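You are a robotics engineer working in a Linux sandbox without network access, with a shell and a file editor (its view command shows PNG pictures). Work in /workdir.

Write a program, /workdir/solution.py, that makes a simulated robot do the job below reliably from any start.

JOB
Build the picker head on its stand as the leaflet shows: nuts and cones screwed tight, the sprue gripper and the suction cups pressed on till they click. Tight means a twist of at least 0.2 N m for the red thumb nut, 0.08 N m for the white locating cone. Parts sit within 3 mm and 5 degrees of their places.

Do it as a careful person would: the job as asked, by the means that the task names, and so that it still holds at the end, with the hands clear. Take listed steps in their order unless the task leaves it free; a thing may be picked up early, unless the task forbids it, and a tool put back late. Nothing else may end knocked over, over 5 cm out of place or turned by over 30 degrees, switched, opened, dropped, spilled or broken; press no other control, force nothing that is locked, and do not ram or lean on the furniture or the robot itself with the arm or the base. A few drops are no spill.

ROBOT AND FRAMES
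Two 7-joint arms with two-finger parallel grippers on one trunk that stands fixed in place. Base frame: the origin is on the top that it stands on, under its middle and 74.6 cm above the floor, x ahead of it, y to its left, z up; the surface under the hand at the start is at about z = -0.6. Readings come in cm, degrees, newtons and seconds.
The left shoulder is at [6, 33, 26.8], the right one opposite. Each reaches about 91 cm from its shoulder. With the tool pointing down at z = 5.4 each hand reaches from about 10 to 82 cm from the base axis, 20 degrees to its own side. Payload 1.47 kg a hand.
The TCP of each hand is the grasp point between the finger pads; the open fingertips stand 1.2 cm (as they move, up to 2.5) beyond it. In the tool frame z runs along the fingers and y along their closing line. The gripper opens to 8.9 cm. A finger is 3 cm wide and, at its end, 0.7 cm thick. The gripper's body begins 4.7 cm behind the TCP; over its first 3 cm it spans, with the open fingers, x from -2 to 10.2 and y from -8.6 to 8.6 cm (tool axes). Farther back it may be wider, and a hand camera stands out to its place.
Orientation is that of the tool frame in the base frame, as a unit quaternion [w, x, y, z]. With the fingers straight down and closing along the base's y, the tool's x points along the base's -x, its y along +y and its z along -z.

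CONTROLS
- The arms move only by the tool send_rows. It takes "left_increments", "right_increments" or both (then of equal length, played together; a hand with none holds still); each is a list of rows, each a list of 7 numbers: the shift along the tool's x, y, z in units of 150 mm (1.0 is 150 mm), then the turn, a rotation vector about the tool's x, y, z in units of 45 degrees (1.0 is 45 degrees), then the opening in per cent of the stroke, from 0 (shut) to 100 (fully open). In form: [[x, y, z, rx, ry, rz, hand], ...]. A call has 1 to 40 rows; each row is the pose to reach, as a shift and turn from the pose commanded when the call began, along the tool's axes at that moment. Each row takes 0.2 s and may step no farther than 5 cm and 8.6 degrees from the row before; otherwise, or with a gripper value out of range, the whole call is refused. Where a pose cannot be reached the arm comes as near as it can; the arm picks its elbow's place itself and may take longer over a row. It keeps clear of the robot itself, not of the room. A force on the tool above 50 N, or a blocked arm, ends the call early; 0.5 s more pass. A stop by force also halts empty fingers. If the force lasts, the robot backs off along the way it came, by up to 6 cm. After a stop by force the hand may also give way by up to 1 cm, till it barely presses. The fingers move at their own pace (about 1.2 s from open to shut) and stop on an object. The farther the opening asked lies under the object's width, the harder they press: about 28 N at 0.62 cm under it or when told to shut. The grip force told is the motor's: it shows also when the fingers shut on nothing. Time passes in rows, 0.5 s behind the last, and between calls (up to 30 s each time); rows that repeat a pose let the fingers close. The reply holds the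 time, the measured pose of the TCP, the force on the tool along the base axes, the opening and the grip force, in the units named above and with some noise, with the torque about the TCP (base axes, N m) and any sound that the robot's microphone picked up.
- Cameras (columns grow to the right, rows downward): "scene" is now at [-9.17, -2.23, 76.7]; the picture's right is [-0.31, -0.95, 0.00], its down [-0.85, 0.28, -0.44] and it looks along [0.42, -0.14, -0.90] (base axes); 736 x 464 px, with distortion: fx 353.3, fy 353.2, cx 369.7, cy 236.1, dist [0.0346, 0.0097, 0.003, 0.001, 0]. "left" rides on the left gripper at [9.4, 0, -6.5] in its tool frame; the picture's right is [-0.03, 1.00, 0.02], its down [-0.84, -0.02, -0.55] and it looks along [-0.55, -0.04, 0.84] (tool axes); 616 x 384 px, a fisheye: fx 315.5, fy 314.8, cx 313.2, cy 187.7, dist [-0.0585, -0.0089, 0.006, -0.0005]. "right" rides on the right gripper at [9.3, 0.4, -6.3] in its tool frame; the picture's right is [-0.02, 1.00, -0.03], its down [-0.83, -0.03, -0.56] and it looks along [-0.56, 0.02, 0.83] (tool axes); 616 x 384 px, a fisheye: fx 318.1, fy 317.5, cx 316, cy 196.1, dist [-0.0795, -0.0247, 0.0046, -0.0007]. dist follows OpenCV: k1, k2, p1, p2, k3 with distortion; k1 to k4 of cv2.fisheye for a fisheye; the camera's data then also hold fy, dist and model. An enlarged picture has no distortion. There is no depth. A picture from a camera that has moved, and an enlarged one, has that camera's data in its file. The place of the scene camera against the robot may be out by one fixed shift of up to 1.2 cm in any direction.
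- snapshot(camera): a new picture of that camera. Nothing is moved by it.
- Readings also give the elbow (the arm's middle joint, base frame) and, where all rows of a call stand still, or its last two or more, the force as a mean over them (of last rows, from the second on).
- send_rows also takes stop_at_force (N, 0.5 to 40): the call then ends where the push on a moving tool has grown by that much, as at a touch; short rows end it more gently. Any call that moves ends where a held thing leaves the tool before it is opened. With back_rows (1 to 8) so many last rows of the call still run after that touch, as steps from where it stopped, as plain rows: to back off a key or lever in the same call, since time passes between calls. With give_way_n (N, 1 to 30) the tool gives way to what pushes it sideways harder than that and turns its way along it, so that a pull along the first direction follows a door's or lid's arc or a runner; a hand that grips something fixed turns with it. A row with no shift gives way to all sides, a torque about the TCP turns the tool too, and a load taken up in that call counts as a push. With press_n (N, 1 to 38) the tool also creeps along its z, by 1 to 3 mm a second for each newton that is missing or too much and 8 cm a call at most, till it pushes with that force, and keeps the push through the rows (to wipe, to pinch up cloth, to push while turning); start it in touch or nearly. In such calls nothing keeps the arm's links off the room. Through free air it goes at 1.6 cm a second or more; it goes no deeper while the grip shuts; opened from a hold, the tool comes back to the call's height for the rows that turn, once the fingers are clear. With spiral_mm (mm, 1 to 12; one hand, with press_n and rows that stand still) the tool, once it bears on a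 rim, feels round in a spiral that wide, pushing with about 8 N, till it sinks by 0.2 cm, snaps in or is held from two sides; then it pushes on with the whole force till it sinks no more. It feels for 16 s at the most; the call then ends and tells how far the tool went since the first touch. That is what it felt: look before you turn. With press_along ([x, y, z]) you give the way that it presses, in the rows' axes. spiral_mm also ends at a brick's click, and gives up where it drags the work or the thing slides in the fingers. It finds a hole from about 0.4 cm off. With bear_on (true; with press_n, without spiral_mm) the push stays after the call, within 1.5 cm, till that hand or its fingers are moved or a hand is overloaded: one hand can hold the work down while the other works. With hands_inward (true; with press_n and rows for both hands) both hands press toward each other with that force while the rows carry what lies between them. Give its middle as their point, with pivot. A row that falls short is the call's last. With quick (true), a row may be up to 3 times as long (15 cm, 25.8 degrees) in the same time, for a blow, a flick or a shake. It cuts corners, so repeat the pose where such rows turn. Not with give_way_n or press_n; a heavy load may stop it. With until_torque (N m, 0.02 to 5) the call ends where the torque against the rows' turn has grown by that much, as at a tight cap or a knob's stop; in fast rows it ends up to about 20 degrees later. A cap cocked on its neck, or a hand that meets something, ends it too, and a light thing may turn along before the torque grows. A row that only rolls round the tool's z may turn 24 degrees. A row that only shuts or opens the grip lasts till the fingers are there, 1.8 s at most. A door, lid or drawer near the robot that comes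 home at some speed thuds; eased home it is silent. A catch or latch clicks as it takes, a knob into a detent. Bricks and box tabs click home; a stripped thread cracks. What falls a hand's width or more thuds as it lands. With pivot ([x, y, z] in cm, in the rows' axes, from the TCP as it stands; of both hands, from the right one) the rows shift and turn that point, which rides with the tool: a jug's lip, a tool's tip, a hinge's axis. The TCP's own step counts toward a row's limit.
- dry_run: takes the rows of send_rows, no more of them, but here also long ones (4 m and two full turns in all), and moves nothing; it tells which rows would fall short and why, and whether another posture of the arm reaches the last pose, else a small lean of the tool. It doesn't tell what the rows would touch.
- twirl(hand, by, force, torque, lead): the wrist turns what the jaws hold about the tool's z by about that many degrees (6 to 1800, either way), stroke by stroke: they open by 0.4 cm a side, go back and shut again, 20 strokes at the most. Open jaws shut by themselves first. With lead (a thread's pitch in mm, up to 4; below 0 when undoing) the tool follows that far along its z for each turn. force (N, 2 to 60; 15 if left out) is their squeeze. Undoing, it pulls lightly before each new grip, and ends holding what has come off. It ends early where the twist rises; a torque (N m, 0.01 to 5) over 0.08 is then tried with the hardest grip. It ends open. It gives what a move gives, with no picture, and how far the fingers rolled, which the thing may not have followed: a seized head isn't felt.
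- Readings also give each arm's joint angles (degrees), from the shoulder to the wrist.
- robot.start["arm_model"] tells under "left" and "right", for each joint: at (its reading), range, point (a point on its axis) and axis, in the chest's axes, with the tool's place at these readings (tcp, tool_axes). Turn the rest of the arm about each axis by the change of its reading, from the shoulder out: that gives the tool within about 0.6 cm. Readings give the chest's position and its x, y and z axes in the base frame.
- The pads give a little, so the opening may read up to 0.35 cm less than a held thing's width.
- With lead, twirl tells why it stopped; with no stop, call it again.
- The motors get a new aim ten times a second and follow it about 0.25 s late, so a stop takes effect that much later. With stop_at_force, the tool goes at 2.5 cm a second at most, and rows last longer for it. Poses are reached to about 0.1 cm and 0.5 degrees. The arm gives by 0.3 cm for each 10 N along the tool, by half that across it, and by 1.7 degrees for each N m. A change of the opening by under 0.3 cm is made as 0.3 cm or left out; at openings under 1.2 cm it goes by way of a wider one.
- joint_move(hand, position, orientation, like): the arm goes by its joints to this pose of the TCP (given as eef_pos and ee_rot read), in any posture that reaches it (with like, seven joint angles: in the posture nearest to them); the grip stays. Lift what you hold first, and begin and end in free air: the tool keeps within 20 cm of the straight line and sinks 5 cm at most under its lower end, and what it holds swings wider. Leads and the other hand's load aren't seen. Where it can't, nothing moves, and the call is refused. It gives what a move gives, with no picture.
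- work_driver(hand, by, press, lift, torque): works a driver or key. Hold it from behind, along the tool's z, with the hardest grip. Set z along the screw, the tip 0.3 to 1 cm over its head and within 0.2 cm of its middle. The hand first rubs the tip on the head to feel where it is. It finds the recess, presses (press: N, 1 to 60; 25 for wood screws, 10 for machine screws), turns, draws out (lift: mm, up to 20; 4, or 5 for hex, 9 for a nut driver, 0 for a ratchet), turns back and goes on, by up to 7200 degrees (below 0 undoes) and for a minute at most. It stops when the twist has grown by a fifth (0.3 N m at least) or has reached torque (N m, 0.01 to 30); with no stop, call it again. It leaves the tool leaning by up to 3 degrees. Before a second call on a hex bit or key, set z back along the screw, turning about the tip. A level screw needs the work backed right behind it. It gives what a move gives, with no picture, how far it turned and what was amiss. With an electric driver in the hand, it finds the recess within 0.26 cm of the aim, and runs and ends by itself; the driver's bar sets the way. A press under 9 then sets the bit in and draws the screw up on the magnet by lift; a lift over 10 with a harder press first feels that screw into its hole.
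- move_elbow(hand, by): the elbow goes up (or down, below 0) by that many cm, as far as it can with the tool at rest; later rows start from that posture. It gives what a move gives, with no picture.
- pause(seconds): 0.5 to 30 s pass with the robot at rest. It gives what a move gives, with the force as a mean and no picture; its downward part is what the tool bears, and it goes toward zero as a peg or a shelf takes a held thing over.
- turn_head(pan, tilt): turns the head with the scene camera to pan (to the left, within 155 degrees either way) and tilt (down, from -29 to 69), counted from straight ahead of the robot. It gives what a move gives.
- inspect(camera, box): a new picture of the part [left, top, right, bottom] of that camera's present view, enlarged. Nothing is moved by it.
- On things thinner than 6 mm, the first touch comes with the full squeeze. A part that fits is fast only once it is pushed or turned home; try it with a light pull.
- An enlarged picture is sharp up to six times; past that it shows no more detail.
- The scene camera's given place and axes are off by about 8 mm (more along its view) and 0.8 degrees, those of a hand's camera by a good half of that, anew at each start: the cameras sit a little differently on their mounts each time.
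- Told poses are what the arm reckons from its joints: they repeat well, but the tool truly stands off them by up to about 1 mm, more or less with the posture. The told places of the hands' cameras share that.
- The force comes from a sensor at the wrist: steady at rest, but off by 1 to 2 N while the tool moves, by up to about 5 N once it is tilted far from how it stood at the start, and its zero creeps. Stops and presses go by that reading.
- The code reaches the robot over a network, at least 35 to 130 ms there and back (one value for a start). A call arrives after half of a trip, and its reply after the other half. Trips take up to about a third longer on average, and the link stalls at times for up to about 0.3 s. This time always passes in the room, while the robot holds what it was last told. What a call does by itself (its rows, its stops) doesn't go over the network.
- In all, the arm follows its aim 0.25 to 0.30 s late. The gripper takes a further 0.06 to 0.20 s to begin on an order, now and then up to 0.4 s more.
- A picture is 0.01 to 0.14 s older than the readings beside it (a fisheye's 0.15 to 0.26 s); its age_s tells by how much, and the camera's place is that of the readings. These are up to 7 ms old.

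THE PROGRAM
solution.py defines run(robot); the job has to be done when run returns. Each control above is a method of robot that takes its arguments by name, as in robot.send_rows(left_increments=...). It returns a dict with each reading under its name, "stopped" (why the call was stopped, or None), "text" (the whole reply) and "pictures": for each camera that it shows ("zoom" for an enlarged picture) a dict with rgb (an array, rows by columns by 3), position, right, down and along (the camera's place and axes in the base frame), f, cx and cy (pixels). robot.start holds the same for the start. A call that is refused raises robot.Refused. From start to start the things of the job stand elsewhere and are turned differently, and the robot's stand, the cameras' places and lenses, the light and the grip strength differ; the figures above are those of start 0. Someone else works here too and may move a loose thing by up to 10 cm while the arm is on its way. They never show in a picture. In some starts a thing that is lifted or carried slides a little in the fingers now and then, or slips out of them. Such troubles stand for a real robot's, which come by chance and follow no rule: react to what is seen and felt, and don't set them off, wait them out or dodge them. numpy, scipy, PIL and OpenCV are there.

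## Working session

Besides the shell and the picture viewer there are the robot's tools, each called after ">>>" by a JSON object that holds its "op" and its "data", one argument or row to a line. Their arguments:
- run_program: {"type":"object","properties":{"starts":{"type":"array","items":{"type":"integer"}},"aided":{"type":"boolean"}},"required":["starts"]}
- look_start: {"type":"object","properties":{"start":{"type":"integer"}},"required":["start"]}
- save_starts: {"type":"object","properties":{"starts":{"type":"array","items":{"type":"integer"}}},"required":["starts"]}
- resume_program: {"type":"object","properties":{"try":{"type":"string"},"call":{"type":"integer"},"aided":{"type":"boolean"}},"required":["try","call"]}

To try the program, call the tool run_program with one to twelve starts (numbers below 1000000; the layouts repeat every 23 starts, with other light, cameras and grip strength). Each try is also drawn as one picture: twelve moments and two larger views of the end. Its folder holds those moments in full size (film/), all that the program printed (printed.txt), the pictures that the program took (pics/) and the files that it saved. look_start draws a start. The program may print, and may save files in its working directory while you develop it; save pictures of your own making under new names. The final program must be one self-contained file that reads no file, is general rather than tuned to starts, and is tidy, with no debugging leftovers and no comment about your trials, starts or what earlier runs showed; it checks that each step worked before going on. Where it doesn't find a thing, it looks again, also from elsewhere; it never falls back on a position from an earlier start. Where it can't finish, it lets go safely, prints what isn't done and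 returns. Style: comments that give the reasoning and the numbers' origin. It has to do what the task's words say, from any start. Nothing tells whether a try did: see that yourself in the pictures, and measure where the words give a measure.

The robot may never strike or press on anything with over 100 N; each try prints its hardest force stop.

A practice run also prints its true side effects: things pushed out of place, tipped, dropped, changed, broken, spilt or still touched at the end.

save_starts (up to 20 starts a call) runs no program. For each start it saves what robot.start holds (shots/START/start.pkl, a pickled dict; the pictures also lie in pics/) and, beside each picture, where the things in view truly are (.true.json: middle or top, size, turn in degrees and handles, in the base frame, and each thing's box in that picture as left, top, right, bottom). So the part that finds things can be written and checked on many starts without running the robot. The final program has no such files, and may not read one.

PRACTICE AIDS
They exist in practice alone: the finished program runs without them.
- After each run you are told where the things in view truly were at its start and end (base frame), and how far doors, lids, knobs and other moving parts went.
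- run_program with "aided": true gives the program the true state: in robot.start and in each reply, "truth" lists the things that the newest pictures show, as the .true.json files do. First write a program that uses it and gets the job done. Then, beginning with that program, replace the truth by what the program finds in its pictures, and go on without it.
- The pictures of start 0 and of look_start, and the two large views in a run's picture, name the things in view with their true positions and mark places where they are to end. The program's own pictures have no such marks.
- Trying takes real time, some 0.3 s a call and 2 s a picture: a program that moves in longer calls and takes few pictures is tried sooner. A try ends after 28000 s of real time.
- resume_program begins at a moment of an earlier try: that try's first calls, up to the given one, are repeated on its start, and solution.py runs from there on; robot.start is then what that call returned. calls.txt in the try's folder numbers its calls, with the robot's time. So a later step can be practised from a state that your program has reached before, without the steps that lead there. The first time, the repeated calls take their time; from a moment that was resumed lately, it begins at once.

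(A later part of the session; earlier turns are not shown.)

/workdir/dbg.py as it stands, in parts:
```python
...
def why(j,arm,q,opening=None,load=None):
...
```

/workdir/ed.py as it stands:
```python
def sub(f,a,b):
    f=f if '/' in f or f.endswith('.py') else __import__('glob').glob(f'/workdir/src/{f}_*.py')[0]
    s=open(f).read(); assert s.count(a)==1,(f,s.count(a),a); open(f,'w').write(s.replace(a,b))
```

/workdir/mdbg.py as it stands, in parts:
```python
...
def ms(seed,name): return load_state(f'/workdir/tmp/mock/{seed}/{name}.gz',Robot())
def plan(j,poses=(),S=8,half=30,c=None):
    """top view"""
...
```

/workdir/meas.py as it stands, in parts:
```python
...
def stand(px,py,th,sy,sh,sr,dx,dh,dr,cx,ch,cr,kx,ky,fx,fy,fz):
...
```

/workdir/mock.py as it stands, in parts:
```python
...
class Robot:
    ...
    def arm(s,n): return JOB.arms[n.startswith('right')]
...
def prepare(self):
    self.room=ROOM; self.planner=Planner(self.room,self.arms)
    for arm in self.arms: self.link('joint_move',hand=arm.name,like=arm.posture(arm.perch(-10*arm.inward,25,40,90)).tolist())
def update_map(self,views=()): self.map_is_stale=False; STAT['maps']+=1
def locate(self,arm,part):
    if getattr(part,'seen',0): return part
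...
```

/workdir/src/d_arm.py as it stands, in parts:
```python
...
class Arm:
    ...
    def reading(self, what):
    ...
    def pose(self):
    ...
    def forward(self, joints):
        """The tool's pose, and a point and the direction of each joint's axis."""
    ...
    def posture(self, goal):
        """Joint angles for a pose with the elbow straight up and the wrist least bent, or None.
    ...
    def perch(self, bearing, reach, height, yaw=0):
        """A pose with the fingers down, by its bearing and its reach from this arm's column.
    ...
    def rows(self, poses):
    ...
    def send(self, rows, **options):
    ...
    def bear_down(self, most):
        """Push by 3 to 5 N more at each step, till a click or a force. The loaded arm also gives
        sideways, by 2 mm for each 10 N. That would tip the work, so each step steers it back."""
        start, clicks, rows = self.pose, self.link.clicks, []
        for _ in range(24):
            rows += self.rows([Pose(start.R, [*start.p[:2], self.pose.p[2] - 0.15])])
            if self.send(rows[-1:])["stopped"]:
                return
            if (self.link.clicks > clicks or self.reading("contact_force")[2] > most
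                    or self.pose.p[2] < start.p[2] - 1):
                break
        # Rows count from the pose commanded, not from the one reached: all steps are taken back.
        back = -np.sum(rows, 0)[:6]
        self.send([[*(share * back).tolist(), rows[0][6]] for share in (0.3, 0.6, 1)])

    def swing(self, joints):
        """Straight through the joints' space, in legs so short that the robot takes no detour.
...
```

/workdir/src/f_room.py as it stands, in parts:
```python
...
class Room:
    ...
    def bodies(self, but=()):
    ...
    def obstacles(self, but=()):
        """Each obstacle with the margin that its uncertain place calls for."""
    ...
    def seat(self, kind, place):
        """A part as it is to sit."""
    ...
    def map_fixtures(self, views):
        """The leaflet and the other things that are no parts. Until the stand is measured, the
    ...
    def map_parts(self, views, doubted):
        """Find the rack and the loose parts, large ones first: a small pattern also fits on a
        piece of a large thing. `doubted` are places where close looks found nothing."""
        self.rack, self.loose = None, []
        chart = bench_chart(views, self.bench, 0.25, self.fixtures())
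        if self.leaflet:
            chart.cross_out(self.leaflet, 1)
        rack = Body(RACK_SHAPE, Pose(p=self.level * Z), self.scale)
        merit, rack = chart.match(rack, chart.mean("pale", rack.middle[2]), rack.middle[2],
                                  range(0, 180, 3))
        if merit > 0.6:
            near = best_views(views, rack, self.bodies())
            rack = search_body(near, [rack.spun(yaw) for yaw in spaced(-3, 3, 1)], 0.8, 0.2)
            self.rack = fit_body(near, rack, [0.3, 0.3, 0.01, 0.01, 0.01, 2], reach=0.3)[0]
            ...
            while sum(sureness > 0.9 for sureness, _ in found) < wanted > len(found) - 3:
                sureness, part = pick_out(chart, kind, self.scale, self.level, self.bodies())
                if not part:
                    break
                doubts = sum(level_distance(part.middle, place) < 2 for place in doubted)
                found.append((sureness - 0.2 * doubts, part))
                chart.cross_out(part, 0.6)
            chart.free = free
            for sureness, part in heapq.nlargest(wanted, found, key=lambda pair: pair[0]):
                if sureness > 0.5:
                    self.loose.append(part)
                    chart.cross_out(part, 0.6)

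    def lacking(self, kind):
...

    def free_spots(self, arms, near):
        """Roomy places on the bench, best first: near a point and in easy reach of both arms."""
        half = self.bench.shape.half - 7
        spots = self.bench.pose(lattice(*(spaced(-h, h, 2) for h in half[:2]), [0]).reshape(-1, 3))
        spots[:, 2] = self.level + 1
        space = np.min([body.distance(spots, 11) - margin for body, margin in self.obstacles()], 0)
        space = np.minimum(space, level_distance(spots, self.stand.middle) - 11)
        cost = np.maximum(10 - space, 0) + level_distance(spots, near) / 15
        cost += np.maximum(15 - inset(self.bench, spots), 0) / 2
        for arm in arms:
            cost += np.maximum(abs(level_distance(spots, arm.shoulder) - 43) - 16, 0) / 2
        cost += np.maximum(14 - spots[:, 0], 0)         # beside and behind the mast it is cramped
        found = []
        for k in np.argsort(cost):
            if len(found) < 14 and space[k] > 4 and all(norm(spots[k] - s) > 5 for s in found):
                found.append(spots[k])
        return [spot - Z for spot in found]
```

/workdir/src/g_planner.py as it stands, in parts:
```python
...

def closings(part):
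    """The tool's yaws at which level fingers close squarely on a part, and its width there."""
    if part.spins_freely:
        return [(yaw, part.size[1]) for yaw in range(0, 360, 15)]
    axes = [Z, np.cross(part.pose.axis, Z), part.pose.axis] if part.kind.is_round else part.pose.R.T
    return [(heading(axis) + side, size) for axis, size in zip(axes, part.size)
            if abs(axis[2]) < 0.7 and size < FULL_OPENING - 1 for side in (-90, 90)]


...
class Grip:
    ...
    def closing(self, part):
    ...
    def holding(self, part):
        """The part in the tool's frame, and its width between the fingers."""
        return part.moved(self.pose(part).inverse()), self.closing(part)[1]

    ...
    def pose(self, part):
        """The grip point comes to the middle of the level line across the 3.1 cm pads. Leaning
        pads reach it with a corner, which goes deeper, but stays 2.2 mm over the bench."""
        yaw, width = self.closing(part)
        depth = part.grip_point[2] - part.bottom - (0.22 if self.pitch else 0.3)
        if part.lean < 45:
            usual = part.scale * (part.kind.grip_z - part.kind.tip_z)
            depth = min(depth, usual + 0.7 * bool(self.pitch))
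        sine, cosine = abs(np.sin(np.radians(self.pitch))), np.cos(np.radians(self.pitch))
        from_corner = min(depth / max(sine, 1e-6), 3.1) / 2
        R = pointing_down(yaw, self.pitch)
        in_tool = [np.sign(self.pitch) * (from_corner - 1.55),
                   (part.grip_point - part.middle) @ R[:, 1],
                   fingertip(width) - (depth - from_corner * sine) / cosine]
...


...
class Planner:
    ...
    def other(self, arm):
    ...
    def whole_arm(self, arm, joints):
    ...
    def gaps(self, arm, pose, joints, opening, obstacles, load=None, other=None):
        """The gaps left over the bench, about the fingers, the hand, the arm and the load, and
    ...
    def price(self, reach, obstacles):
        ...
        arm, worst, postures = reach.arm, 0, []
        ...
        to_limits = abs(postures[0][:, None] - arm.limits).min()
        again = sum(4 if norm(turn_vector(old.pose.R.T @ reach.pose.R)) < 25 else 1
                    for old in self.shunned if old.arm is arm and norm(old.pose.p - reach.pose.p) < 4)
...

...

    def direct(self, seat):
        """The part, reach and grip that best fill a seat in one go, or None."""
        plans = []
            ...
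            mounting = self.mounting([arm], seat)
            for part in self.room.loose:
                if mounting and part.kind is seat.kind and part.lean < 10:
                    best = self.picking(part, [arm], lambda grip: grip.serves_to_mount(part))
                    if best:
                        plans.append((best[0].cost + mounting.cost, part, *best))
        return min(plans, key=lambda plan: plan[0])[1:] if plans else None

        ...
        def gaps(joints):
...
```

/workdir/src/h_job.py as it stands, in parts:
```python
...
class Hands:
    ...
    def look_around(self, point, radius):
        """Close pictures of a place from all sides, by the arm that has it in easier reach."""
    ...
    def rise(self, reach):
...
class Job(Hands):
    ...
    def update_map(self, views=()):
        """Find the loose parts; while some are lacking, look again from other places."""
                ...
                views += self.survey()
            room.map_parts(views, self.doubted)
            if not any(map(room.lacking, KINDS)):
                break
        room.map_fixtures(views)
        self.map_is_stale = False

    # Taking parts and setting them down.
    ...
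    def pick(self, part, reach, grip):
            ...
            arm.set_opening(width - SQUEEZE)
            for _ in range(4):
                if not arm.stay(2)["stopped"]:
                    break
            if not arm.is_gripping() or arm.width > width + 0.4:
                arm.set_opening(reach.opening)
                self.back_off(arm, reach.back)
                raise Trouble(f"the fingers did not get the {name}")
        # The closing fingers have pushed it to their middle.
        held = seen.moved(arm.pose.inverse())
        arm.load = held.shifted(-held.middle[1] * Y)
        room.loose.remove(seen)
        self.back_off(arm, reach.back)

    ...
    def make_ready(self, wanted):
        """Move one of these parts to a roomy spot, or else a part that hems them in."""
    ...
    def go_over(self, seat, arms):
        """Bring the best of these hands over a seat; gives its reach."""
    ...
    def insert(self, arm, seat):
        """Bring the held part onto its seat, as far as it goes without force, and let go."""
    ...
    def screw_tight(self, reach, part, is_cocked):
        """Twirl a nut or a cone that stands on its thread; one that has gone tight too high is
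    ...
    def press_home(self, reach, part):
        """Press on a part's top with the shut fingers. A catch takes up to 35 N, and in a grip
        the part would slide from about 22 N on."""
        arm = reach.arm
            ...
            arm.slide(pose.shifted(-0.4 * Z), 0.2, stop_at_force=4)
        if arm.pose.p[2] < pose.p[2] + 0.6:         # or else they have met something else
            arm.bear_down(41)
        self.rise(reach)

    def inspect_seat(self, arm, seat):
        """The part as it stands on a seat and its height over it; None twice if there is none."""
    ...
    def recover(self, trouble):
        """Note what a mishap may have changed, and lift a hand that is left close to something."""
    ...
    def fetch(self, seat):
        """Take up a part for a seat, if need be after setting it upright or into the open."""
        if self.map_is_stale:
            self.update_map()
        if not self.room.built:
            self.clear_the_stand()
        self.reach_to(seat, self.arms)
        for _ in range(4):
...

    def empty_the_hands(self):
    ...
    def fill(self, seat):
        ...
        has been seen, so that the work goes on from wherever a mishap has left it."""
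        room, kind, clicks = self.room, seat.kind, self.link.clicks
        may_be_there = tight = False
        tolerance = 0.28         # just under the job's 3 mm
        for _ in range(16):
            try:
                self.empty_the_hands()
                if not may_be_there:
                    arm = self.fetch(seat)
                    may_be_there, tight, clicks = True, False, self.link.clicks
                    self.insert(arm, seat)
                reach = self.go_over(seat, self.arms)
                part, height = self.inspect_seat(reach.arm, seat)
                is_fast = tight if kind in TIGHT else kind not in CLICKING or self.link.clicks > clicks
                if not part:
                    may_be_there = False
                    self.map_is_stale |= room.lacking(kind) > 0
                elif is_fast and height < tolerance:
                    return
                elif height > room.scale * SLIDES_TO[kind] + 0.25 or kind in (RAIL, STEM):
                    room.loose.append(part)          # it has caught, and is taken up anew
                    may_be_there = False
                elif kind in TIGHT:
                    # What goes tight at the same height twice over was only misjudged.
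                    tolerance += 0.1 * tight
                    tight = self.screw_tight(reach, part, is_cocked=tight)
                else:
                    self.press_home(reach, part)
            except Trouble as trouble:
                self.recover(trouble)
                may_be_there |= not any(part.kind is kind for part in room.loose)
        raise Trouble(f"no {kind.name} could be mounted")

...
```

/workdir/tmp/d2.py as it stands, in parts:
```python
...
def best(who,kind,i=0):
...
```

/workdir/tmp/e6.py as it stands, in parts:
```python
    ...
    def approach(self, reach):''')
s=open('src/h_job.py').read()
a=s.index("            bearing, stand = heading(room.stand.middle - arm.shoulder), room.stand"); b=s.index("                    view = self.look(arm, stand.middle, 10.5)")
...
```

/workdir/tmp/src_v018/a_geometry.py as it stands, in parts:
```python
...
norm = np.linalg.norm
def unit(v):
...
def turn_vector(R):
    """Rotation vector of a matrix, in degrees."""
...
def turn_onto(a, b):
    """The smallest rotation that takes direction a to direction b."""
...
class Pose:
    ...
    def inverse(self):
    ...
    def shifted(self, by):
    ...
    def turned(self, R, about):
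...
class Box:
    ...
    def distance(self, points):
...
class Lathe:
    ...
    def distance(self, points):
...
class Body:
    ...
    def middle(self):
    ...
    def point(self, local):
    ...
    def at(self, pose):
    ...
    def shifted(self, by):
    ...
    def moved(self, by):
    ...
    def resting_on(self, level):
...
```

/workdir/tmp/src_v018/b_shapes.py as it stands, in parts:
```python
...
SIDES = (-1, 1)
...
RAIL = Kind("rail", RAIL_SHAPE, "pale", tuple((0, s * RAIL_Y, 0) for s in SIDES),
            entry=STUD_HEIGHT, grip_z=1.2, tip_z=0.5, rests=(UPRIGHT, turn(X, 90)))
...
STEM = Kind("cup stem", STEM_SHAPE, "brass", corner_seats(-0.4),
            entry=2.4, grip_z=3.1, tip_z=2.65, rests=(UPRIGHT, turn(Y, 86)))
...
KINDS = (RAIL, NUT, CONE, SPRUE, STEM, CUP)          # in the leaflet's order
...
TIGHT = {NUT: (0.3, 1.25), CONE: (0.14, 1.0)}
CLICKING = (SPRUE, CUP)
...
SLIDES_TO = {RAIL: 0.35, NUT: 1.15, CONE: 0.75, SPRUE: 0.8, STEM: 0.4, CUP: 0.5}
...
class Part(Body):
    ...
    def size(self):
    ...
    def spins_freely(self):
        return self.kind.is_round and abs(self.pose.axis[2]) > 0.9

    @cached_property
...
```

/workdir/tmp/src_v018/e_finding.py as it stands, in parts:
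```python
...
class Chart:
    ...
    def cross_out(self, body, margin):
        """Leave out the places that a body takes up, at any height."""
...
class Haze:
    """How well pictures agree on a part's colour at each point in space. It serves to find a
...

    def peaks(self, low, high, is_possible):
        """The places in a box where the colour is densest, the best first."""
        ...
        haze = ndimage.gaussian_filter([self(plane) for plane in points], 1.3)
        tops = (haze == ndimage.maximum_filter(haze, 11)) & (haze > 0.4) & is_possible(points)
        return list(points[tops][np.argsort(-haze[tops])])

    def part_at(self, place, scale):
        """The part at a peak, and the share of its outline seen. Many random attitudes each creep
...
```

```bash
cd /workdir && awk '/=== FILL 2/{f=1} f' tmp/mock/2/log.txt | head -16 | cut -c1-220; cat > tmp/a1.py <<'E'
exec(open('/workdir/mdbg.py').read())
fs=sorted(glob.glob('tmp/mock/2/t*.gz'),key=lambda f:int(f.split('/t')[-1][:-3])); print(fs)
j=ms(2,os.path.basename(fs[-8])[:-3]); pl=j.planner; L,R=j.arms; reach=j.args[0]; print(fmt(reach),L.joints,R.joints)
post=[R.posture(p) for p in (reach.hover,reach.pose)]; work=np.vstack([pl.whole_arm(R,q) for q in post]); print(post)
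for s in np.linspace(0,1,11):
    q=R.joints+(post[0]-R.joints)*s; print(fmt(q),fmt(R.forward(q)[0]),why(j,R,q))
for b in range(0,90,10):
    print(b,[why(j,R,R.posture(R.perch(b,r,h,90))) for r,h in((21,42),(36,42),(42,25))])
E
python3 tmp/a1.py | sed 's/body@//g; s/y[-0-9.]*k[0-9.]*//g' | cut -c1-260
```

```text
=== FILL 2 nut@[29.59 11.31 7.01]/0 call 68
< direct nut@[29.59 11.31 7.01]/0 = (nut@[21.90 28.10 0.25]/0 R[21.90 28.10 2.35]y-75p0o4.1c1.2 G(285,0,0.0))
> pick nut@[21.90 28.10 0.25]/0 R[21.90 28.10 2.35]y-75p0o4.1c1.2 G(285,0,0.0)
 . 69 cpu5 rows R 1 [30.62 -37.32 40.00] F [0, 0, 0] w 4.0631818181818184 20 ['']
 > approach R[21.90 28.10 2.35]y-75p0o4.1c1.2
  < route R = None
  < route R = None
  < route R = None
 ! approach TROUBLE there is no clear way for the right arm
> recover there is no clear way for the right arm
< direct nut@[29.59 11.31 7.01]/0 = (nut@[21.90 28.10 0.25]/0 R[21.90 28.10 2.35]y135p0o4.1c2.4 G(135,0,0.0))
> pick nut@[21.90 28.10 0.25]/0 R[21.90 28.10 2.35]y135p0o4.1c2.4 G(135,0,0.0)
 . 70 cpu7 rows R 1 [30.62 -37.32 40.00] F [0, 0, 0] w 4.0631818181818184 20 ['']
 > approach R[21.90 28.10 2.35]y135p0o4.1c2.4
  < route R = None
  < route R = None
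['tmp/mock/2/t3.gz', 'tmp/mock/2/t47.gz', 'tmp/mock/2/t69.gz', 'tmp/mock/2/t70.gz', 'tmp/mock/2/t71.gz', 'tmp/mock/2/t72.gz', 'tmp/mock/2/t73.gz', 'tmp/mock/2/t74.gz', 'tmp/mock/2/t75.gz']
R[45.70 25.97 2.45]y-140p0o3.7c0.8 [ 42.61 -26.36   0.   150.25   0.    56.12 -92.39] [ -9.99 -41.41  -0.   123.4    0.    98.02 -89.99]
[array([56.05, 62.37,  0.  , 42.97, -0.  , 74.66, 16.05]), array([56.05, 66.52,  0.  , 46.91, -0.  , 66.57, 16.05])]
[-10 -41 0 123 0 98 -90] [30.61 -37.32 40.00]y-100p0 ['palm-wall:-2.2', 'fore-wall:0.8', 'wrist-wall:0.6']
[-3 -31 0 115 0 96 -79] [36.26 -34.77 41.02]y-104p0 ['fing-wall:-0.6', 'palm-wall:-4.3', 'wrist-wall:-1.6']
[3 -21 0 107 0 93 -69] [41.86 -30.97 41.11]y-108p0 ['fing-wall:-1.9', 'palm-wall:-5.6', 'wrist-wall:-2.8']
[10 -10 0 99 0 91 -58] [47.04 -25.88 40.22]y-112p-0 ['fing-wall:-2.0', 'palm-wall:-5.8', 'wrist-wall:-2.9']
[16 0 0 91 0 89 -48] [51.39 -19.60 38.35]y-116p-0 ['fing-wall:-0.7', 'palm-wall:-4.6', 'wrist-wall:-1.5']
[23 10 0 83 0 86 -37] [54.57 -12.34 35.50]y-120p-0 ['palm-wall:-1.8', 'wrist-wall:0.5']
[30 21 0 75 0 84 -26] [56.25 -4.40 31.74]y-124p-0 []
[36 31 0 67 0 82 -16] [56.25 3.84 27.14]y-128p-0 ['fing-[53.60 0.20 -0.60]:-0.6', 'palm-[53.60 0.20 -0.60]:0.3']
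[43 42 0 59 0 79 -5] [54.46 11.95 21.79]y-132p-0 ['fing-[53.60 0.20 -0.60]:0.3', 'palm-[53.60 0.20 -0.60]:-1.9']
[49 52 0 51 0 77 5] [50.89 19.47 15.85]y-136p-0 []
[56 62 0 43 -0 75 16] [45.70 25.97 9.45]y-140p-0 ['fore-other:-3.7', 'wrist-other:-0.5']
0 [['fore-wall:-2.1'], ['fing-wall:-3.2', 'palm-wall:-7.1', 'wrist-wall:-4.4'], ['fing-wall:-7.4', 'palm-wall:-11.3', 'wrist-wall:-8.6']]
10 [['fore-wall:-3.2'], ['palm-wall:-2.0', 'wrist-wall:0.4'], ['fing-wall:-1.7', 'palm-wall:-5.5', 'wrist-wall:-3.0']]
20 [['up-wall:0.5', 'fore-wall:-3.7'], [], ['fing-[53.60 0.20 -0.60]:0.8', 'palm-wall:1.0']]
30 [['up-wall:-0.5', 'fore-wall:-3.6'], [], ['fing-[53.60 0.20 -0.60]:-2.5', 'palm-[53.60 0.20 -0.60]:-1.7']]
40 [['up-wall:-1.0', 'fore-wall:-2.9'], [], []]
50 [['up-wall:-1.0', 'fore-wall:-2.5'], [], ['palm-other:-0.7']]
60 [['up-wall:-0.5', 'fore-wall:-2.3'], [], ['fing-other:-0.5', 'palm-other:-2.5', 'wrist-other:0.0']]
70 [['up-wall:0.5', 'fore-wall:-1.6'], [], ['fing-other:-0.2', 'palm-other:-1.5', 'wrist-other:-1.3']]
80 [['up-wall:1.5', 'fore-wall:-0.3'], [], ['palm-other:-0.4', 'wrist-other:1.1']]
```

```bash
cd /workdir && python3 lg.py 016_start2 | cut -c1-200 | head; python3 lg.py 016_start2 0 40 all | grep -E "joint_move|rows" | cut -c1-150 | head -20; PYTHONPATH=. python3 - <<'E'
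from ed import sub
sub('mock.py',"""    for arm in self.arms: self.link('joint_move',hand=arm.name,like=arm.posture(arm.perch(-10*arm.inward,25,40,90)).tolist())""","""    for arm in self.arms:
        P=next(P for P in(arm.perch(b*arm.inward,r,40,90) for b,r in((-10,25),(20,36),(30,36),(-40,30))) if min(self.planner.gaps(arm,P,arm.posture(P),8.9,ROOM.obstacles()))>1)
        self.link('joint_move',hand=arm.name,like=arm.posture(P).tolist())""")
E
(python3 mock.py 2 103 104 105 108 > tmp/m1.txt 2>&1 & python3 mock.py 110 111 112 113 > tmp/m2.txt 2>&1; wait; cat tmp/m1.txt tmp/m2.txt)
```

```text
## 016_start2
156 . 156 269.0 rows R 1 [21.27 4.99 2.40] F [-0.2 0.2 0.0] w 2.4 6.6 STOP: the held thing left the tool
157 . 157 270.2 rows R 2 [21.27 4.99 2.41] F [-0.1 0.2 0.2] w 2.44 8.6 STOP: the held thing left the tool
247 . REFUSED joint_move left [26.016918953816976 67.63702096393536 39.99999925881585] the robot refused: it found no way there; nothing moved
453 ! approach TROUBLE there is no clear way for the left arm
536 . REFUSED joint_move right [26.003044512477253 1.6502224894028288 40.00000010485313] the robot refused: it found no way there; nothing moved
537 ! approach TROUBLE the right arm was held up
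537 . REFUSED joint_move right [26.003044512477253 1.6502224894028288 40.00000010485313] the robot refused: it found no way there; nothing moved
538 ! approach TROUBLE the right arm was held up
539 . REFUSED joint_move left [27.66876035840724 -16.139966816295164 10.1732092208394] the robot refused: it found no way there; nothing moved
. 10 11.2 rows L 4 [42.47 44.11 39.96] F [-0.4 0.1 -0.1] w 8.88 0.0
. 11 12.5 rows R 3 [46.23 0.11 40.01] F [-0.2 -0.1 0.0] w 8.88 0.2
. 12 13.3 rows L 1 [42.48 44.09 39.97] F [-0.5 0.2 -0.1] w 8.88 0.0
. 13 14.1 rows R 1 [46.25 0.10 40.00] F [0.0 0.0 0.2] w 8.88 0.0
 . 14 17.6 joint_move R [24.08 2.77 38.83] F [-0.2 0.1 0.3] w 8.88 0.1 [61 -8 10 100 -13 96 -10]
 . 15 20.9 joint_move R [11.11 -4.46 35.84] F [-0.4 0.0 0.3] w 8.88 0.0 [97 -28 4 124 -24 99 119] UNLIKE [102 -27 0 124 -25 100 121]
 . 18 24.7 joint_move R [36.87 -9.28 35.79] F [-0.4 0.0 0.1] w 8.88 0.1 [52 -10 2 109 -27 94 116]
 . 21 27.6 joint_move L [20.05 57.32 36.26] F [0.2 -0.1 -0.3] w 8.88 0.0 [-38 -29 1 124 -25 101 121]
 . 24 30.3 joint_move L [31.63 49.64 36.38] F [-0.2 0.3 -0.3] w 8.88 0.1 [-12 -24 0 121 -26 99 120]
 . 25 31.6 joint_move L [38.84 36.68 36.31] F [-0.1 -0.1 -0.4] w 8.88 0.0 [12 -21 1 118 -26 97 118]
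 . 28 34.4 joint_move R [40.61 -12.93 39.99] F [-0.1 0.0 -0.4] w 8.88 0.0 [29 -14 1 103 0 91 90]
 . 29 36.9 joint_move L [36.13 9.96 36.29] F [-0.1 0.1 -0.2] w 8.88 0.1 [53 -12 2 111 -27 94 115]
 . 32 39.5 joint_move L [22.89 4.83 36.58] F [0.0 0.1 0.1] w 8.88 0.0 [74 -21 4 118 -25 97 118]
 . 33 41.6 joint_move L [10.88 5.34 36.28] F [-0.2 0.1 0.1] w 8.88 0.1 [97 -29 4 124 -24 100 120] UNLIKE [103 -29 0 124 -25 101 122]
 . 36 51.0 cpu5 joint_move L [20.39 7.74 31.20] F [-0.4 -0.2 0.0] w 8.88 0.1 [66 -27 3 128 -10 91 -23]
 . 37 54.8 joint_move L [29.94 13.28 27.67] F [-0.5 0.1 0.0] w 8.88 0.2 [38 -24 -0 131 2 83 -165]
Still running in the background as job /tmp/bash_jobs.1000/c3929c71e0af (pid 6141).
```

```bash
cd /workdir && for r in runs/017_*; do grep -E "~ inspect_seat" $r/log.txt | awk '{split($3,a,"@"); printf "%s:%s ", substr(a[1],1,2), $NF}'; echo; done;  for r in runs/017_*; do grep -E "~ seat_as_seen" $r/log.txt | awk '{print $NF}' | sort -n | head -3 | tr '\n' ' '; done; echo; cat tmp/m1.txt tmp/m2.txt
```

```text
ra:0.93 ra:0.97 nu:0.61 nu:0.70 nu:0.59 nu:0.80 co:0.84 co:0.83 co:0.86 co:0.90 gr:0.73 gr:0.72 st:0.78 st:0.84 st:0.88 st:0.90 cu:0.89 cu:0.85 cu:0.84 cu:0.86 cu:0.87 cu:0.81 cu:0.90 cu:0.90 
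ra:0.96 ra:0.96 nu:0.62 nu:0.65 nu:0.75 nu:0.73 co:0.82 co:0.85 co:0.88 co:0.88 gr:0.75 gr:0.73 st:0.89 st:0.90 st:0.86 st:0.94 cu:0.90 cu:0.92 cu:0.87 cu:0.86 cu:0.92 cu:0.91 cu:0.84 cu:0.91 
ra:0.95 ra:0.96 nu:0.61 nu:0.70 nu:0.70 nu:0.82 co:0.16 co:0.21 co:0.73 co:0.71 co:0.23 co:0.32 co:0.89 co:0.89 gr:0.76 gr:0.70 st:0.87 st:0.90 st:0.86 st:0.92 cu:0.82 cu:0.85 cu:0.87 cu:0.86 cu:0.88 cu:0.86 cu:0.87 cu:0.88 
ra:0.96 ra:0.96 nu:0.61 nu:0.75 nu:0.61 nu:0.71 co:0.88 co:0.85 co:0.87 co:0.83 gr:0.77 gr:0.73 st:0.77 st:0.84 st:0.75 st:0.85 cu:0.81 cu:0.79 cu:0.87 cu:0.89 cu:0.85 cu:0.86 cu:0.87 cu:0.85 
ra:0.91 ra:0.94 nu:0.73 nu:0.68 nu:0.61 nu:0.75 co:0.77 co:0.71 co:0.90 co:0.87 gr:0.70 gr:0.67 st:0.80 st:0.83 st:0.83 st:0.90 cu:0.78 cu:0.79 cu:0.86 cu:0.84 cu:0.93 cu:0.91 cu:0.82 cu:0.84 
ra:0.93 ra:0.92 nu:0.59 nu:0.69 nu:0.15 nu:0.12 nu:0.59 nu:0.75 co:0.87 co:0.80 co:0.89 co:0.88 gr:0.66 gr:0.65 st:0.91 st:0.19 st:0.16 st:0.78 st:0.13 st:0.13 st:0.85 st:0.89 cu:0.82 cu:0.86 cu:0.84 cu:0.86 cu:0.89 cu:0.89 cu:0.88 cu:0.86 
ra:0.94 ra:0.95 nu:0.58 nu:0.64 nu:0.59 nu:0.72 nu:0.74 co:0.82 co:0.82 co:0.84 co:0.85 gr:0.70 gr:0.67 st:0.76 st:0.78 st:0.82 st:0.83 cu:0.77 cu:0.76 cu:0.84 cu:0.84 cu:0.85 cu:0.87 cu:0.82 cu:0.84 
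ra:0.95 ra:0.96 nu:0.63 nu:0.60 nu:0.62 nu:0.69 co:0.92 co:0.87 co:0.90 co:0.91 gr:0.72 gr:0.68 st:0.80 st:0.85 st:0.80 st:0.76 cu:0.83 cu:0.86 cu:0.88 cu:0.87 cu:0.85 cu:0.85 cu:0.87 cu:0.88 
0.84 0.87 0.88 0.84 0.86 0.86 0.84 0.87 0.88 0.80 0.83 0.85 0.79 0.85 0.86 0.77 0.80 0.84 0.81 0.82 0.82 0.74 0.76 0.79 
2 built 15 223s 717 9 0 {'there is no clear way for the left arm.': 1}
103 built 15 67s 593 5 0 
104 built 15 69s 624 6 0 
105 built 15 90s 618 5 0 
110 built 15 80s 594 6 0 
111 built 15 81s 657 9 0 
112 built 15 79s 625 7 0 
113 built 3 43s 89 0 0 {'there is no clear way for the left arm.': 8, 'too many troubles': 1}
```

```bash
cd /workdir && cat > tmp/e1.py <<'E'
from ed import sub
sub('f','''        piece of a large thing. `doubted` are places where close looks found nothing."""
        self.rack, self.loose = None, []
''','''        piece of a large thing. `doubted` are places where close looks found nothing.
        Gives the finds that are too unsure for the map."""
        self.rack, self.loose, unsure = None, [], []
''')
sub('f','''            for sureness, part in heapq.nlargest(wanted, found, key=lambda pair: pair[0]):
                if sureness > 0.5:
                    self.loose.append(part)
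                    chart.cross_out(part, 0.6)
''','''            for sureness, part in sorted(found, key=lambda pair: -pair[0]):
                if sureness > 0.8 and self.lacking(kind):
                    self.loose.append(part)
                    chart.cross_out(part, 0.6)
                else:
                    unsure.append(part)
        return unsure
''')
sub('f','''    def free_spots(''','''    def lies_on_the_work(self, part):
        skin = part.skin(0.4)
        skin = skin[skin[:, 2] > self.stand.pose.p[2] - 0.3]
        return any((body.distance(skin) < 0.4).any() for body in (self.stand, *self.built))

    def free_spots(''')
sub('h','''            room.map_parts(views, self.doubted)
            if not any(map(room.lacking, KINDS)):
                break
        room.map_fixtures(views)
        self.map_is_stale = False
''','''            unsure = room.map_parts(views, self.doubted)
            room.map_fixtures(views)
            if any(map(room.lacking, KINDS)):
                self.seek_near(room.stand.pose.p, 13)
                for part in unsure:
                    if room.lacking(part.kind):
                        self.seek_near(part.middle, part.radius + 6)
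                room.map_fixtures(views)
            if not any(map(room.lacking, KINDS)):
                break
        self.map_is_stale = False

    def seek_near(self, point, radius):
        """Look closely for lacking parts, in any attitude and on top of anything."""
        room, views = self.room, self.look_around(point, radius)
        low, high = ([*(point[:2] + side * radius), room.level + 6 + 6 * side] for side in SIDES)
        for kind in filter(room.lacking, KINDS) if len(views) > 1 else ():
            for place in Haze(views, kind, room.bodies()).peaks(low, high)[:4]:
                if room.lacking(kind) and all(other.distance(place) > 0.3 for other in room.loose):
                    part, share = Haze(views, kind, room.bodies()).part_at(place, room.scale)
                    if share > 0.5:
                        room.loose.append(part.resting_on(max(part.bottom, room.level)))
''')
sub('e','def peaks(self, low, high, is_possible):','def peaks(self, low, high):')
sub('e',' & (haze > 0.4) & is_possible(points)',' & (haze > 0.4)')
sub('h','''        for _ in range(4):
            if plan := self.planner.direct(seat):
                self.pick(*plan)
                return plan[1].arm
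            self.make_ready([part for part in self.room.loose if part.kind is seat.kind])
''','''        for _ in range(5):
            wanted = (list(filter(room.lies_on_the_work, room.loose))
                      or [part for part in room.loose if part.kind is seat.kind])
            if plan := self.planner.direct(seat, wanted):
                self.pick(*plan)
                return plan[1].arm
            self.make_ready(wanted)
''')
sub('h','''        """Take up a part for a seat, if need be after setting it upright or into the open."""
        if self.map_is_stale:
            self.update_map()
        if not self.room.built:''','''        """Take up a part for a seat, if need be after setting it upright or into the open.
        Whatever has fallen onto the work comes first."""
        room = self.room
        if self.map_is_stale:
            self.update_map()
        if not room.built:''')
sub('g','''    def direct(self, seat):
        """The part, reach''','''    def direct(self, seat, parts):
        """The part, reach''')
sub('g','''            for part in self.room.loose:
                if mounting''','''            for part in parts:
                if mounting''')
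sub('g','''def closings(part):''','''def squared(held):
    """A part as the closing fingers leave it: in their middle, and flat against the pads."""
    axis = held.pose.axis
    normals = [axis, unit(Y - axis[1] * axis)] if held.kind.is_round else held.pose.R.T
    normal = max((side * normal for normal in normals for side in SIDES), key=lambda n: n[1])
    held = held.at(held.pose.turned(turn_onto(normal, Y), held.grip_point))
    return held.shifted(-held.middle[1] * Y)


def closings(part):''')
sub('g','return part.moved(self.pose(part).inverse()), self.closing(part)[1]','return squared(part.moved(self.pose(part).inverse())), self.closing(part)[1]')
sub('h','''        # The closing fingers have pushed it to their middle.
        held = seen.moved(arm.pose.inverse())
        arm.load = held.shifted(-held.middle[1] * Y)
''','''        arm.load = squared(seen.moved(arm.pose.inverse()))
''')
sub('g','''        if part.lean < 45:
            usual = part.scale * (part.kind.grip_z - part.kind.tip_z)
            depth = min(depth, usual + 0.7 * bool(self.pitch))
''','''        usual = part.scale * (part.kind.grip_z - part.kind.tip_z) + 0.7 * bool(self.pitch)
        depth = min(depth, usual if part.lean < 45 else 1.1)
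''')
sub('b','''        return self.kind.is_round and abs(self.pose.axis[2]) > 0.9
''','''        """Whether it stands so straight that the fingers may close on it from any side."""
        return self.kind.is_round and self.size[2] * norm(self.pose.axis[:2]) < 0.8
''')
sub('h','''        the part would slide from about 22 N on."""''','''        the part would slide from about 22 N on. Tells whether it clicked or bore the full force."""''')
sub('h','''        if arm.pose.p[2] < pose.p[2] + 0.6:         # or else they have met something else
            arm.bear_down(41)
        self.rise(reach)
''','''        is_on_top = arm.pose.p[2] < pose.p[2] + 0.6
        is_home = is_on_top and arm.bear_down(41)
        self.rise(reach)
        return is_home
''')
sub('d','''            if self.send(rows[-1:])["stopped"]:
                return
            if (self.link.clicks > clicks or self.reading("contact_force")[2] > most
                    or self.pose.p[2] < start.p[2] - 1):
                break
''','''            if self.send(rows[-1:])["stopped"]:
                return self.link.clicks > clicks
            is_done = self.link.clicks > clicks or self.reading("contact_force")[2] > most
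            if is_done or self.pose.p[2] < start.p[2] - 1:
                break
''')
sub('d','''for share in (0.3, 0.6, 1)])
''','''for share in (0.3, 0.6, 1)])
        return is_done
''')
sub('d','''        """Push by 3 to 5 N more at each step, till a click or a force. The loaded arm also gives
        sideways, by 2 mm for each 10 N. That would tip the work, so each step steers it back."""''','''        """Push by 3 to 5 N more at each step; tells whether it came to a click or to that force.
        The loaded arm also gives sideways, by 2 mm for each 10 N. That would tip the work, so
        each step steers it back."""''')
E
PYTHONPATH=. python3 tmp/e1.py; cat tmp/m1.txt tmp/m2.txt | tail -6; awk '/=== FILL 3/{f=1} f' tmp/mock/113/log.txt | head -16 | cut -c1-220; grep -B8 "=== FILL 3" tmp/mock/113/log.txt | cut -c1-200; grep -h -A22 "> press_home" runs/017_start3/log.txt | head -52 | cut -c1-150
```

```text
105 built 15 90s 618 5 0 
108 built 15 162s 729 12 0 
110 built 15 80s 594 6 0 
111 built 15 81s 657 9 0 
112 built 15 79s 625 7 0 
113 built 3 43s 89 0 0 {'there is no clear way for the left arm.': 8, 'too many troubles': 1}
=== FILL 3 nut@[22.29 17.16 6.68]/0 call 77
< direct nut@[22.29 17.16 6.68]/0 = (nut@[-2.01 -20.52 0.21]/0 L[-1.70 -20.70 2.34]y-30p0o3.9c1.4 G(330,0,0.36))
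> pick nut@[-2.01 -20.52 0.21]/0 L[-1.70 -20.70 2.34]y-30p0o3.9c1.4 G(330,0,0.36)
 . 78 cpu2 rows L 1 [28.61 9.79 17.76] F [0, 0, 0] w 3.949166493580928 20 ['']
 > approach L[-1.70 -20.70 2.34]y-30p0o3.9c1.4
  < route L = ([-75 -14 -0 103 0 91 0])
  . 79 joint_move L [42.21 29.51 25.15] F [0, 0, 0] w 3.949166493580928 20 [6 -21 0 134 0 67 61] ['']
  . 80 joint_move L [37.98 55.19 32.67] F [0, 0, 0] w 3.949166493580928 20 [-35 -17 0 119 0 79 30] ['']
  . 81 joint_move L [16.36 71.65 40.00] F [0, 0, 0] w 3.949166493580928 20 [-75 -14 -0 103 0 91 0] ['']
 ! approach TROUBLE there is no clear way for the left arm
> recover there is no clear way for the left arm
< direct nut@[22.29 17.16 6.68]/0 = (nut@[-2.01 -20.52 0.21]/0 L[-1.83 -20.83 2.34]y-60p0o3.9c2.5 G(300,0,0.36))
> pick nut@[-2.01 -20.52 0.21]/0 L[-1.83 -20.83 2.34]y-60p0o3.9c2.5 G(300,0,0.36)
 . 82 cpu3 rows L 1 [16.36 71.65 40.00] F [0, 0, 0] w 3.949166493580928 20 ['']
 > approach L[-1.83 -20.83 2.34]y-60p0o3.9c2.5
  < route L = ()
< screw_tight  = True
> approach L[28.62 9.80 8.81]y-135p0o3.5c1.9
 < route L = ([46 -25 0 150 0 55 91])
 . 75 joint_move L [28.61 9.79 17.76] F [0, 0, 0] w 3.549166493580928 20 [46 -25 0 150 0 55 91] ['']
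 . 76 dry_run L 3 ['']
> inspect_seat L nut@[28.62 9.80 6.68]/0
 . 77 rows L 1 [28.61 9.79 17.76] F [0, 0, 0] w 6.0 20 ['']
< inspect_seat  = (nut@[28.62 9.80 6.68]/0 0.00)
=== FILL 3 nut@[22.29 17.16 6.68]/0 call 77
> press_home L[26.27 -18.85 7.91]y87p0o3.5c2.2 gripper@[26.25 -18.80 5.88]/0
 . 780 1748.9 rows L 1 [26.21 -18.86 15.85] F [0.1, 1.1, 0.2] w 0.0 22.0
 . 781 1750.9 rows L 7 {'stop_at_force': 4} [26.27 -18.81 12.34] F [-0.1, 0.7, 0.5] w 0.0 23.2
 . 782 1752.5 rows L 6 {'stop_at_force': 4} [26.28 -18.79 11.84] F [0.1, 0.8, 1.9] w 0.0 21.8 STOP: stopped in row 5 (left hand): the force on the too
 . 783 1753.3 rows L 1 [26.28 -18.78 11.83] F [0.0, 0.8, 3.4] w 0.0 21.7
 . 784 1754.2 rows L 1 [26.28 -18.85 11.85] F [-0.7, 1.7, 6.4] w 0.0 22.0
 . 785 1755.0 rows L 1 [26.28 -18.84 11.84] F [-0.8, 1.7, 8.9] w 0.0 22.3
 . 786 1755.9 rows L 1 [26.26 -18.83 11.83] F [-0.5, 1.5, 10.2] w 0.0 21.9
 . 787 1756.8 rows L 1 [26.32 -18.84 11.84] F [-0.8, 1.5, 11.7] w 0.0 22.3
 . 788 1757.6 rows L 1 [26.28 -18.84 11.83] F [-0.9, 1.6, 14.1] w 0.0 22.2
 . 789 1758.7 rows L 1 [26.29 -18.86 11.83] F [-0.8, 2.0, 15.3] w 0.0 22.6
 . 790 1759.5 rows L 1 [26.36 -18.86 11.80] F [-0.9, 1.9, 18.0] w 0.0 21.9
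 . 791 1760.3 rows L 1 [26.33 -18.82 11.80] F [-0.6, 1.7, 18.9] w 0.0 21.7
 . 792 1761.2 rows L 1 [26.32 -18.85 11.79] F [-0.2, 2.3, 21.6] w 0.0 21.9
 . 793 1762.0 rows L 1 [26.25 -18.85 11.78] F [0.1, 1.9, 23.1] w 0.0 22.1
 . 794 1762.8 rows L 1 [26.35 -18.85 11.77] F [-0.1, 1.6, 25.6] w 0.0 22.3
 . 795 1763.7 rows L 1 [26.24 -18.77 11.71] F [-1.4, 2.8, 26.7] w 0.0 22.1 ['heard: snap']
 . 796 1764.9 rows L 3 [26.23 -18.75 11.75] F [0.1, 0.6, 0.9] w 0.0 22.3
 . 797 1765.9 rows L 2 [26.34 -18.81 13.01] F [-0.1, 0.7, 0.5] w 0.0 22.4
 . 798 1767.0 rows L 2 [26.24 -18.78 15.88] F [0.2, 1.0, 0.5] w 0.0 22.3
> approach L[26.27 -18.85 7.91]y87p0o3.5c2.2
 . 799 dry_run L 3
> inspect_seat L gripper@[26.27 -18.85 5.87]/0
--
> press_home L[30.52 -26.19 9.64]y-30p0o3.5c0.8 cup@[30.53 -26.17 7.98]/0
 . 1012 2101.9 rows L 1 [30.51 -26.17 17.54] F [-0.5, 0.3, 1.1] w 0.0 22.6
 . 1013 2104.7 rows L 11 {'stop_at_force': 4} [30.56 -26.19 12.32] F [-0.6, 0.4, 0.7] w 0.0 22.8
 . 1014 2106.8 rows L 6 {'stop_at_force': 4} [30.55 -26.21 11.61] F [0.1, 0.2, 1.2] w 0.0 22.1 STOP: stopped in row 6 (left hand): the force on the to
 . 1015 2107.7 rows L 1 [30.55 -26.21 11.61] F [-0.1, 0.4, 2.7] w 0.0 22.2
 . 1016 2108.6 rows L 1 [30.56 -26.24 11.61] F [-0.9, 1.6, 5.8] w 0.0 21.5
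 . 1017 2109.4 rows L 1 [30.57 -26.21 11.60] F [-0.7, 1.3, 6.7] w 0.0 22.4
 . 1018 2110.2 rows L 1 [30.55 -26.22 11.60] F [-0.3, 2.3, 9.2] w 0.0 21.7
 . 1019 2111.1 rows L 1 [30.55 -26.24 11.60] F [-0.3, 3.0, 10.7] w 0.0 22.5
 . 1020 2111.9 rows L 1 [30.54 -26.25 11.58] F [-1.2, 4.1, 13.5] w 0.0 22.2
 . 1021 2112.7 rows L 1 [30.58 -26.23 11.57] F [-1.1, 3.2, 14.0] w 0.0 22.2
 . 1022 2113.6 rows L 1 [30.58 -26.25 11.57] F [-1.2, 4.2, 17.1] w 0.0 21.5
 . 1023 2114.4 rows L 1 [30.56 -26.23 11.56] F [-0.7, 3.4, 17.8] w 0.0 22.1
 . 1024 2115.2 rows L 1 [30.58 -26.24 11.56] F [-1.0, 4.4, 20.2] w 0.0 22.2
 . 1025 2116.1 rows L 1 [30.58 -26.25 11.56] F [-1.3, 5.0, 22.0] w 0.0 21.9
 . 1026 2116.9 rows L 1 [30.59 -26.24 11.55] F [-0.2, 3.8, 22.1] w 0.0 22.0
 . 1027 2117.7 rows L 1 [30.59 -26.25 11.55] F [-0.8, 4.8, 25.0] w 0.0 21.8
 . 1028 2118.6 rows L 1 [30.59 -26.27 11.55] F [-1.3, 5.2, 26.5] w 0.0 21.8
 . 1029 2119.4 rows L 1 [30.57 -26.26 11.53] F [-0.6, 5.7, 29.4] w 0.0 21.9 ['heard: snap']
 . 1030 2120.6 rows L 3 [30.47 -26.17 11.53] F [-0.2, 0.2, 0.8] w 0.0 22.9
 . 1031 2121.9 rows L 3 [30.53 -26.22 13.45] F [0.0, 0.1, 0.7] w 0.0 22.9
 . 1032 2123.1 rows L 3 [30.56 -26.20 17.65] F [-0.4, 0.2, 0.4] w 0.0 22.6
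> approach L[30.52 -26.19 9.64]y-30p0o3.5c0.8
--
> press_home L[21.30 -25.71 9.64]y-120p0o3.5c0.4 cup@[21.33 -25.75 7.90]/0
 . 1074 2178.7 rows L 1 [21.20 -25.75 17.53] F [0.1, 0.2, 0.7] w 0.0 22.7
 . 1075 2181.6 rows L 11 {'stop_at_force': 4} [21.30 -25.81 12.30] F [-0.1, 0.0, 0.6] w 0.0 22.5
 . 1076 2183.2 rows L 6 {'stop_at_force': 4} [21.39 -25.73 11.61] F [-0.2, 0.0, 1.5] w 0.0 22.6 STOP: stopped in row 5 (left hand): the force on the t
```

```bash
cd /workdir && cat > tmp/e1.py <<'E'
from ed import sub
sub('d','''Push by 3 to 5 N more at each step; tells whether it came to a click or to that force.''','''Push by about 2 N more at each step; tells whether it came to a click or to that force.''')
sub('d','''        for _ in range(24):
            rows +=''','''        for _ in range(36):
            rows +=''')
sub('g','again = sum(4 if norm(turn_vector(old.pose.R.T @ reach.pose.R)) < 25 else 1','again = sum(5 if norm(turn_vector(old.pose.R.T @ reach.pose.R)) < 25 else 2')
sub('g','''        """The part, reach and grip that best fill a seat in one go, or None."""''','''        """The part, reach and grip that best fill a seat in one go; None if all are awkward."""''')
sub('g','''                    if best:
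                        plans''','''                    if best and best[0].cost < 6:
                        plans''')
s=open('src/h_job.py').read()
a=s.index('        room, kind, clicks = self.room, seat.kind, self.link.clicks'); b=s.index('            except Trouble as trouble:\n                self.recover(trouble)\n                may_be')
s=s[:a]+'''        room, kind, clicks = self.room, seat.kind, self.link.clicks
        may_be_there = False
        borne = 0                # how often the part there has borne the whole twist or push
        for _ in range(20):
            try:
                self.empty_the_hands()
                if not may_be_there:
                    arm = self.fetch(seat)
                    may_be_there, borne, clicks = True, 0, self.link.clicks
                    self.insert(arm, seat)
                reach = self.go_over(seat, self.arms)
                part, height = self.inspect_seat(reach.arm, seat)
                if kind in CLICKING:
                    is_fast = self.link.clicks > clicks or borne > 1
                else:
                    is_fast = borne > 0 or kind not in TIGHT
                if not part:
                    may_be_there = False
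                    self.map_is_stale |= room.lacking(kind) > 0
                # The job allows 3 mm. What stops a little higher again and again was misjudged.
                elif is_fast and height < 0.28 + 0.1 * max(borne - 1, 0):
                    return
                elif height > room.scale * SLIDES_TO[kind] + 0.25 or kind in (RAIL, STEM):
                    room.loose.append(part)          # it has caught, and is taken up anew
                    may_be_there = False
                elif kind in TIGHT:
                    borne += self.screw_tight(reach, part, is_cocked=borne > 0)
                else:
                    borne += self.press_home(reach, part)
'''+s[b:]
open('src/h_job.py','w').write(s)
E
PYTHONPATH=. python3 tmp/e1.py; grep -h "< inspect_seat" runs/017_*/log.txt | awk '{split($4,a,"@"); gsub(/[()]/,"",a[1]); gsub(/\)/,"",$NF); h[a[1]]=h[a[1]]" "$NF} END{for(k in h) print k, h[k]}' | cut -c1-330
```

```text
None  None None None None None
gripper  0.00 -0.09 -0.02 0.01 0.03 -0.04 0.04 0.01 -0.02 -0.04 -0.04 -0.05 0.13 -0.02 0.12 0.04
nut  0.74 0.06 0.80 0.01 0.82 0.19 0.63 0.10 0.94 0.06 0.97 0.00 0.89 0.22 0.78 0.06 0.93 0.08 0.86 0.06 1.00 0.14 0.90 0.05 0.89 0.17 0.86 0.08 0.06 0.82 0.18 0.79 0.08
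rail  -0.02 -0.00 -0.02 -0.01 -0.00 -0.03 0.03 0.02 0.04 0.06 0.03 0.03 0.02 0.03 0.01 0.01
cup  0.18 0.03 0.12 0.06 0.18 0.04 0.14 0.02 0.22 0.11 0.20 0.08 0.21 0.07 0.22 0.09 0.19 0.05 0.14 0.04 0.20 0.08 0.15 0.05 0.22 0.08 0.19 0.09 0.23 0.12 0.18 0.07 0.19 0.09 0.18 0.05 0.22 0.06 0.18 0.06 0.25 0.12 0.22 0.08 0.23 0.11 0.20 0.10 0.24 0.11 0.23 0.11 0.21 0.10 0.24 0.10 0.19 0.08 0.16 0.02 0.22 0.10 0.18 0.08
cone  0.43 0.10 0.34 0.08 0.50 0.10 0.47 0.13 0.35 0.09 0.34 0.12 0.50 0.08 0.45 0.12 0.47 0.18 0.39 0.10 0.44 0.15 0.42 0.09 0.48 0.14 0.53 0.16 0.49 0.18 0.44 0.17
stem  -0.04 -0.02 -0.05 -0.05 0.09 0.03 -0.05 -0.01 -0.02 -0.03 0.03 -0.11 -0.02 -0.02 0.04 0.01 0.01 -0.00 -0.03 -0.04 -0.02 0.01 -0.01 -0.05 -0.02 -0.03 -0.01 -0.02 -0.03 -0.04 0.04 -0.02
```

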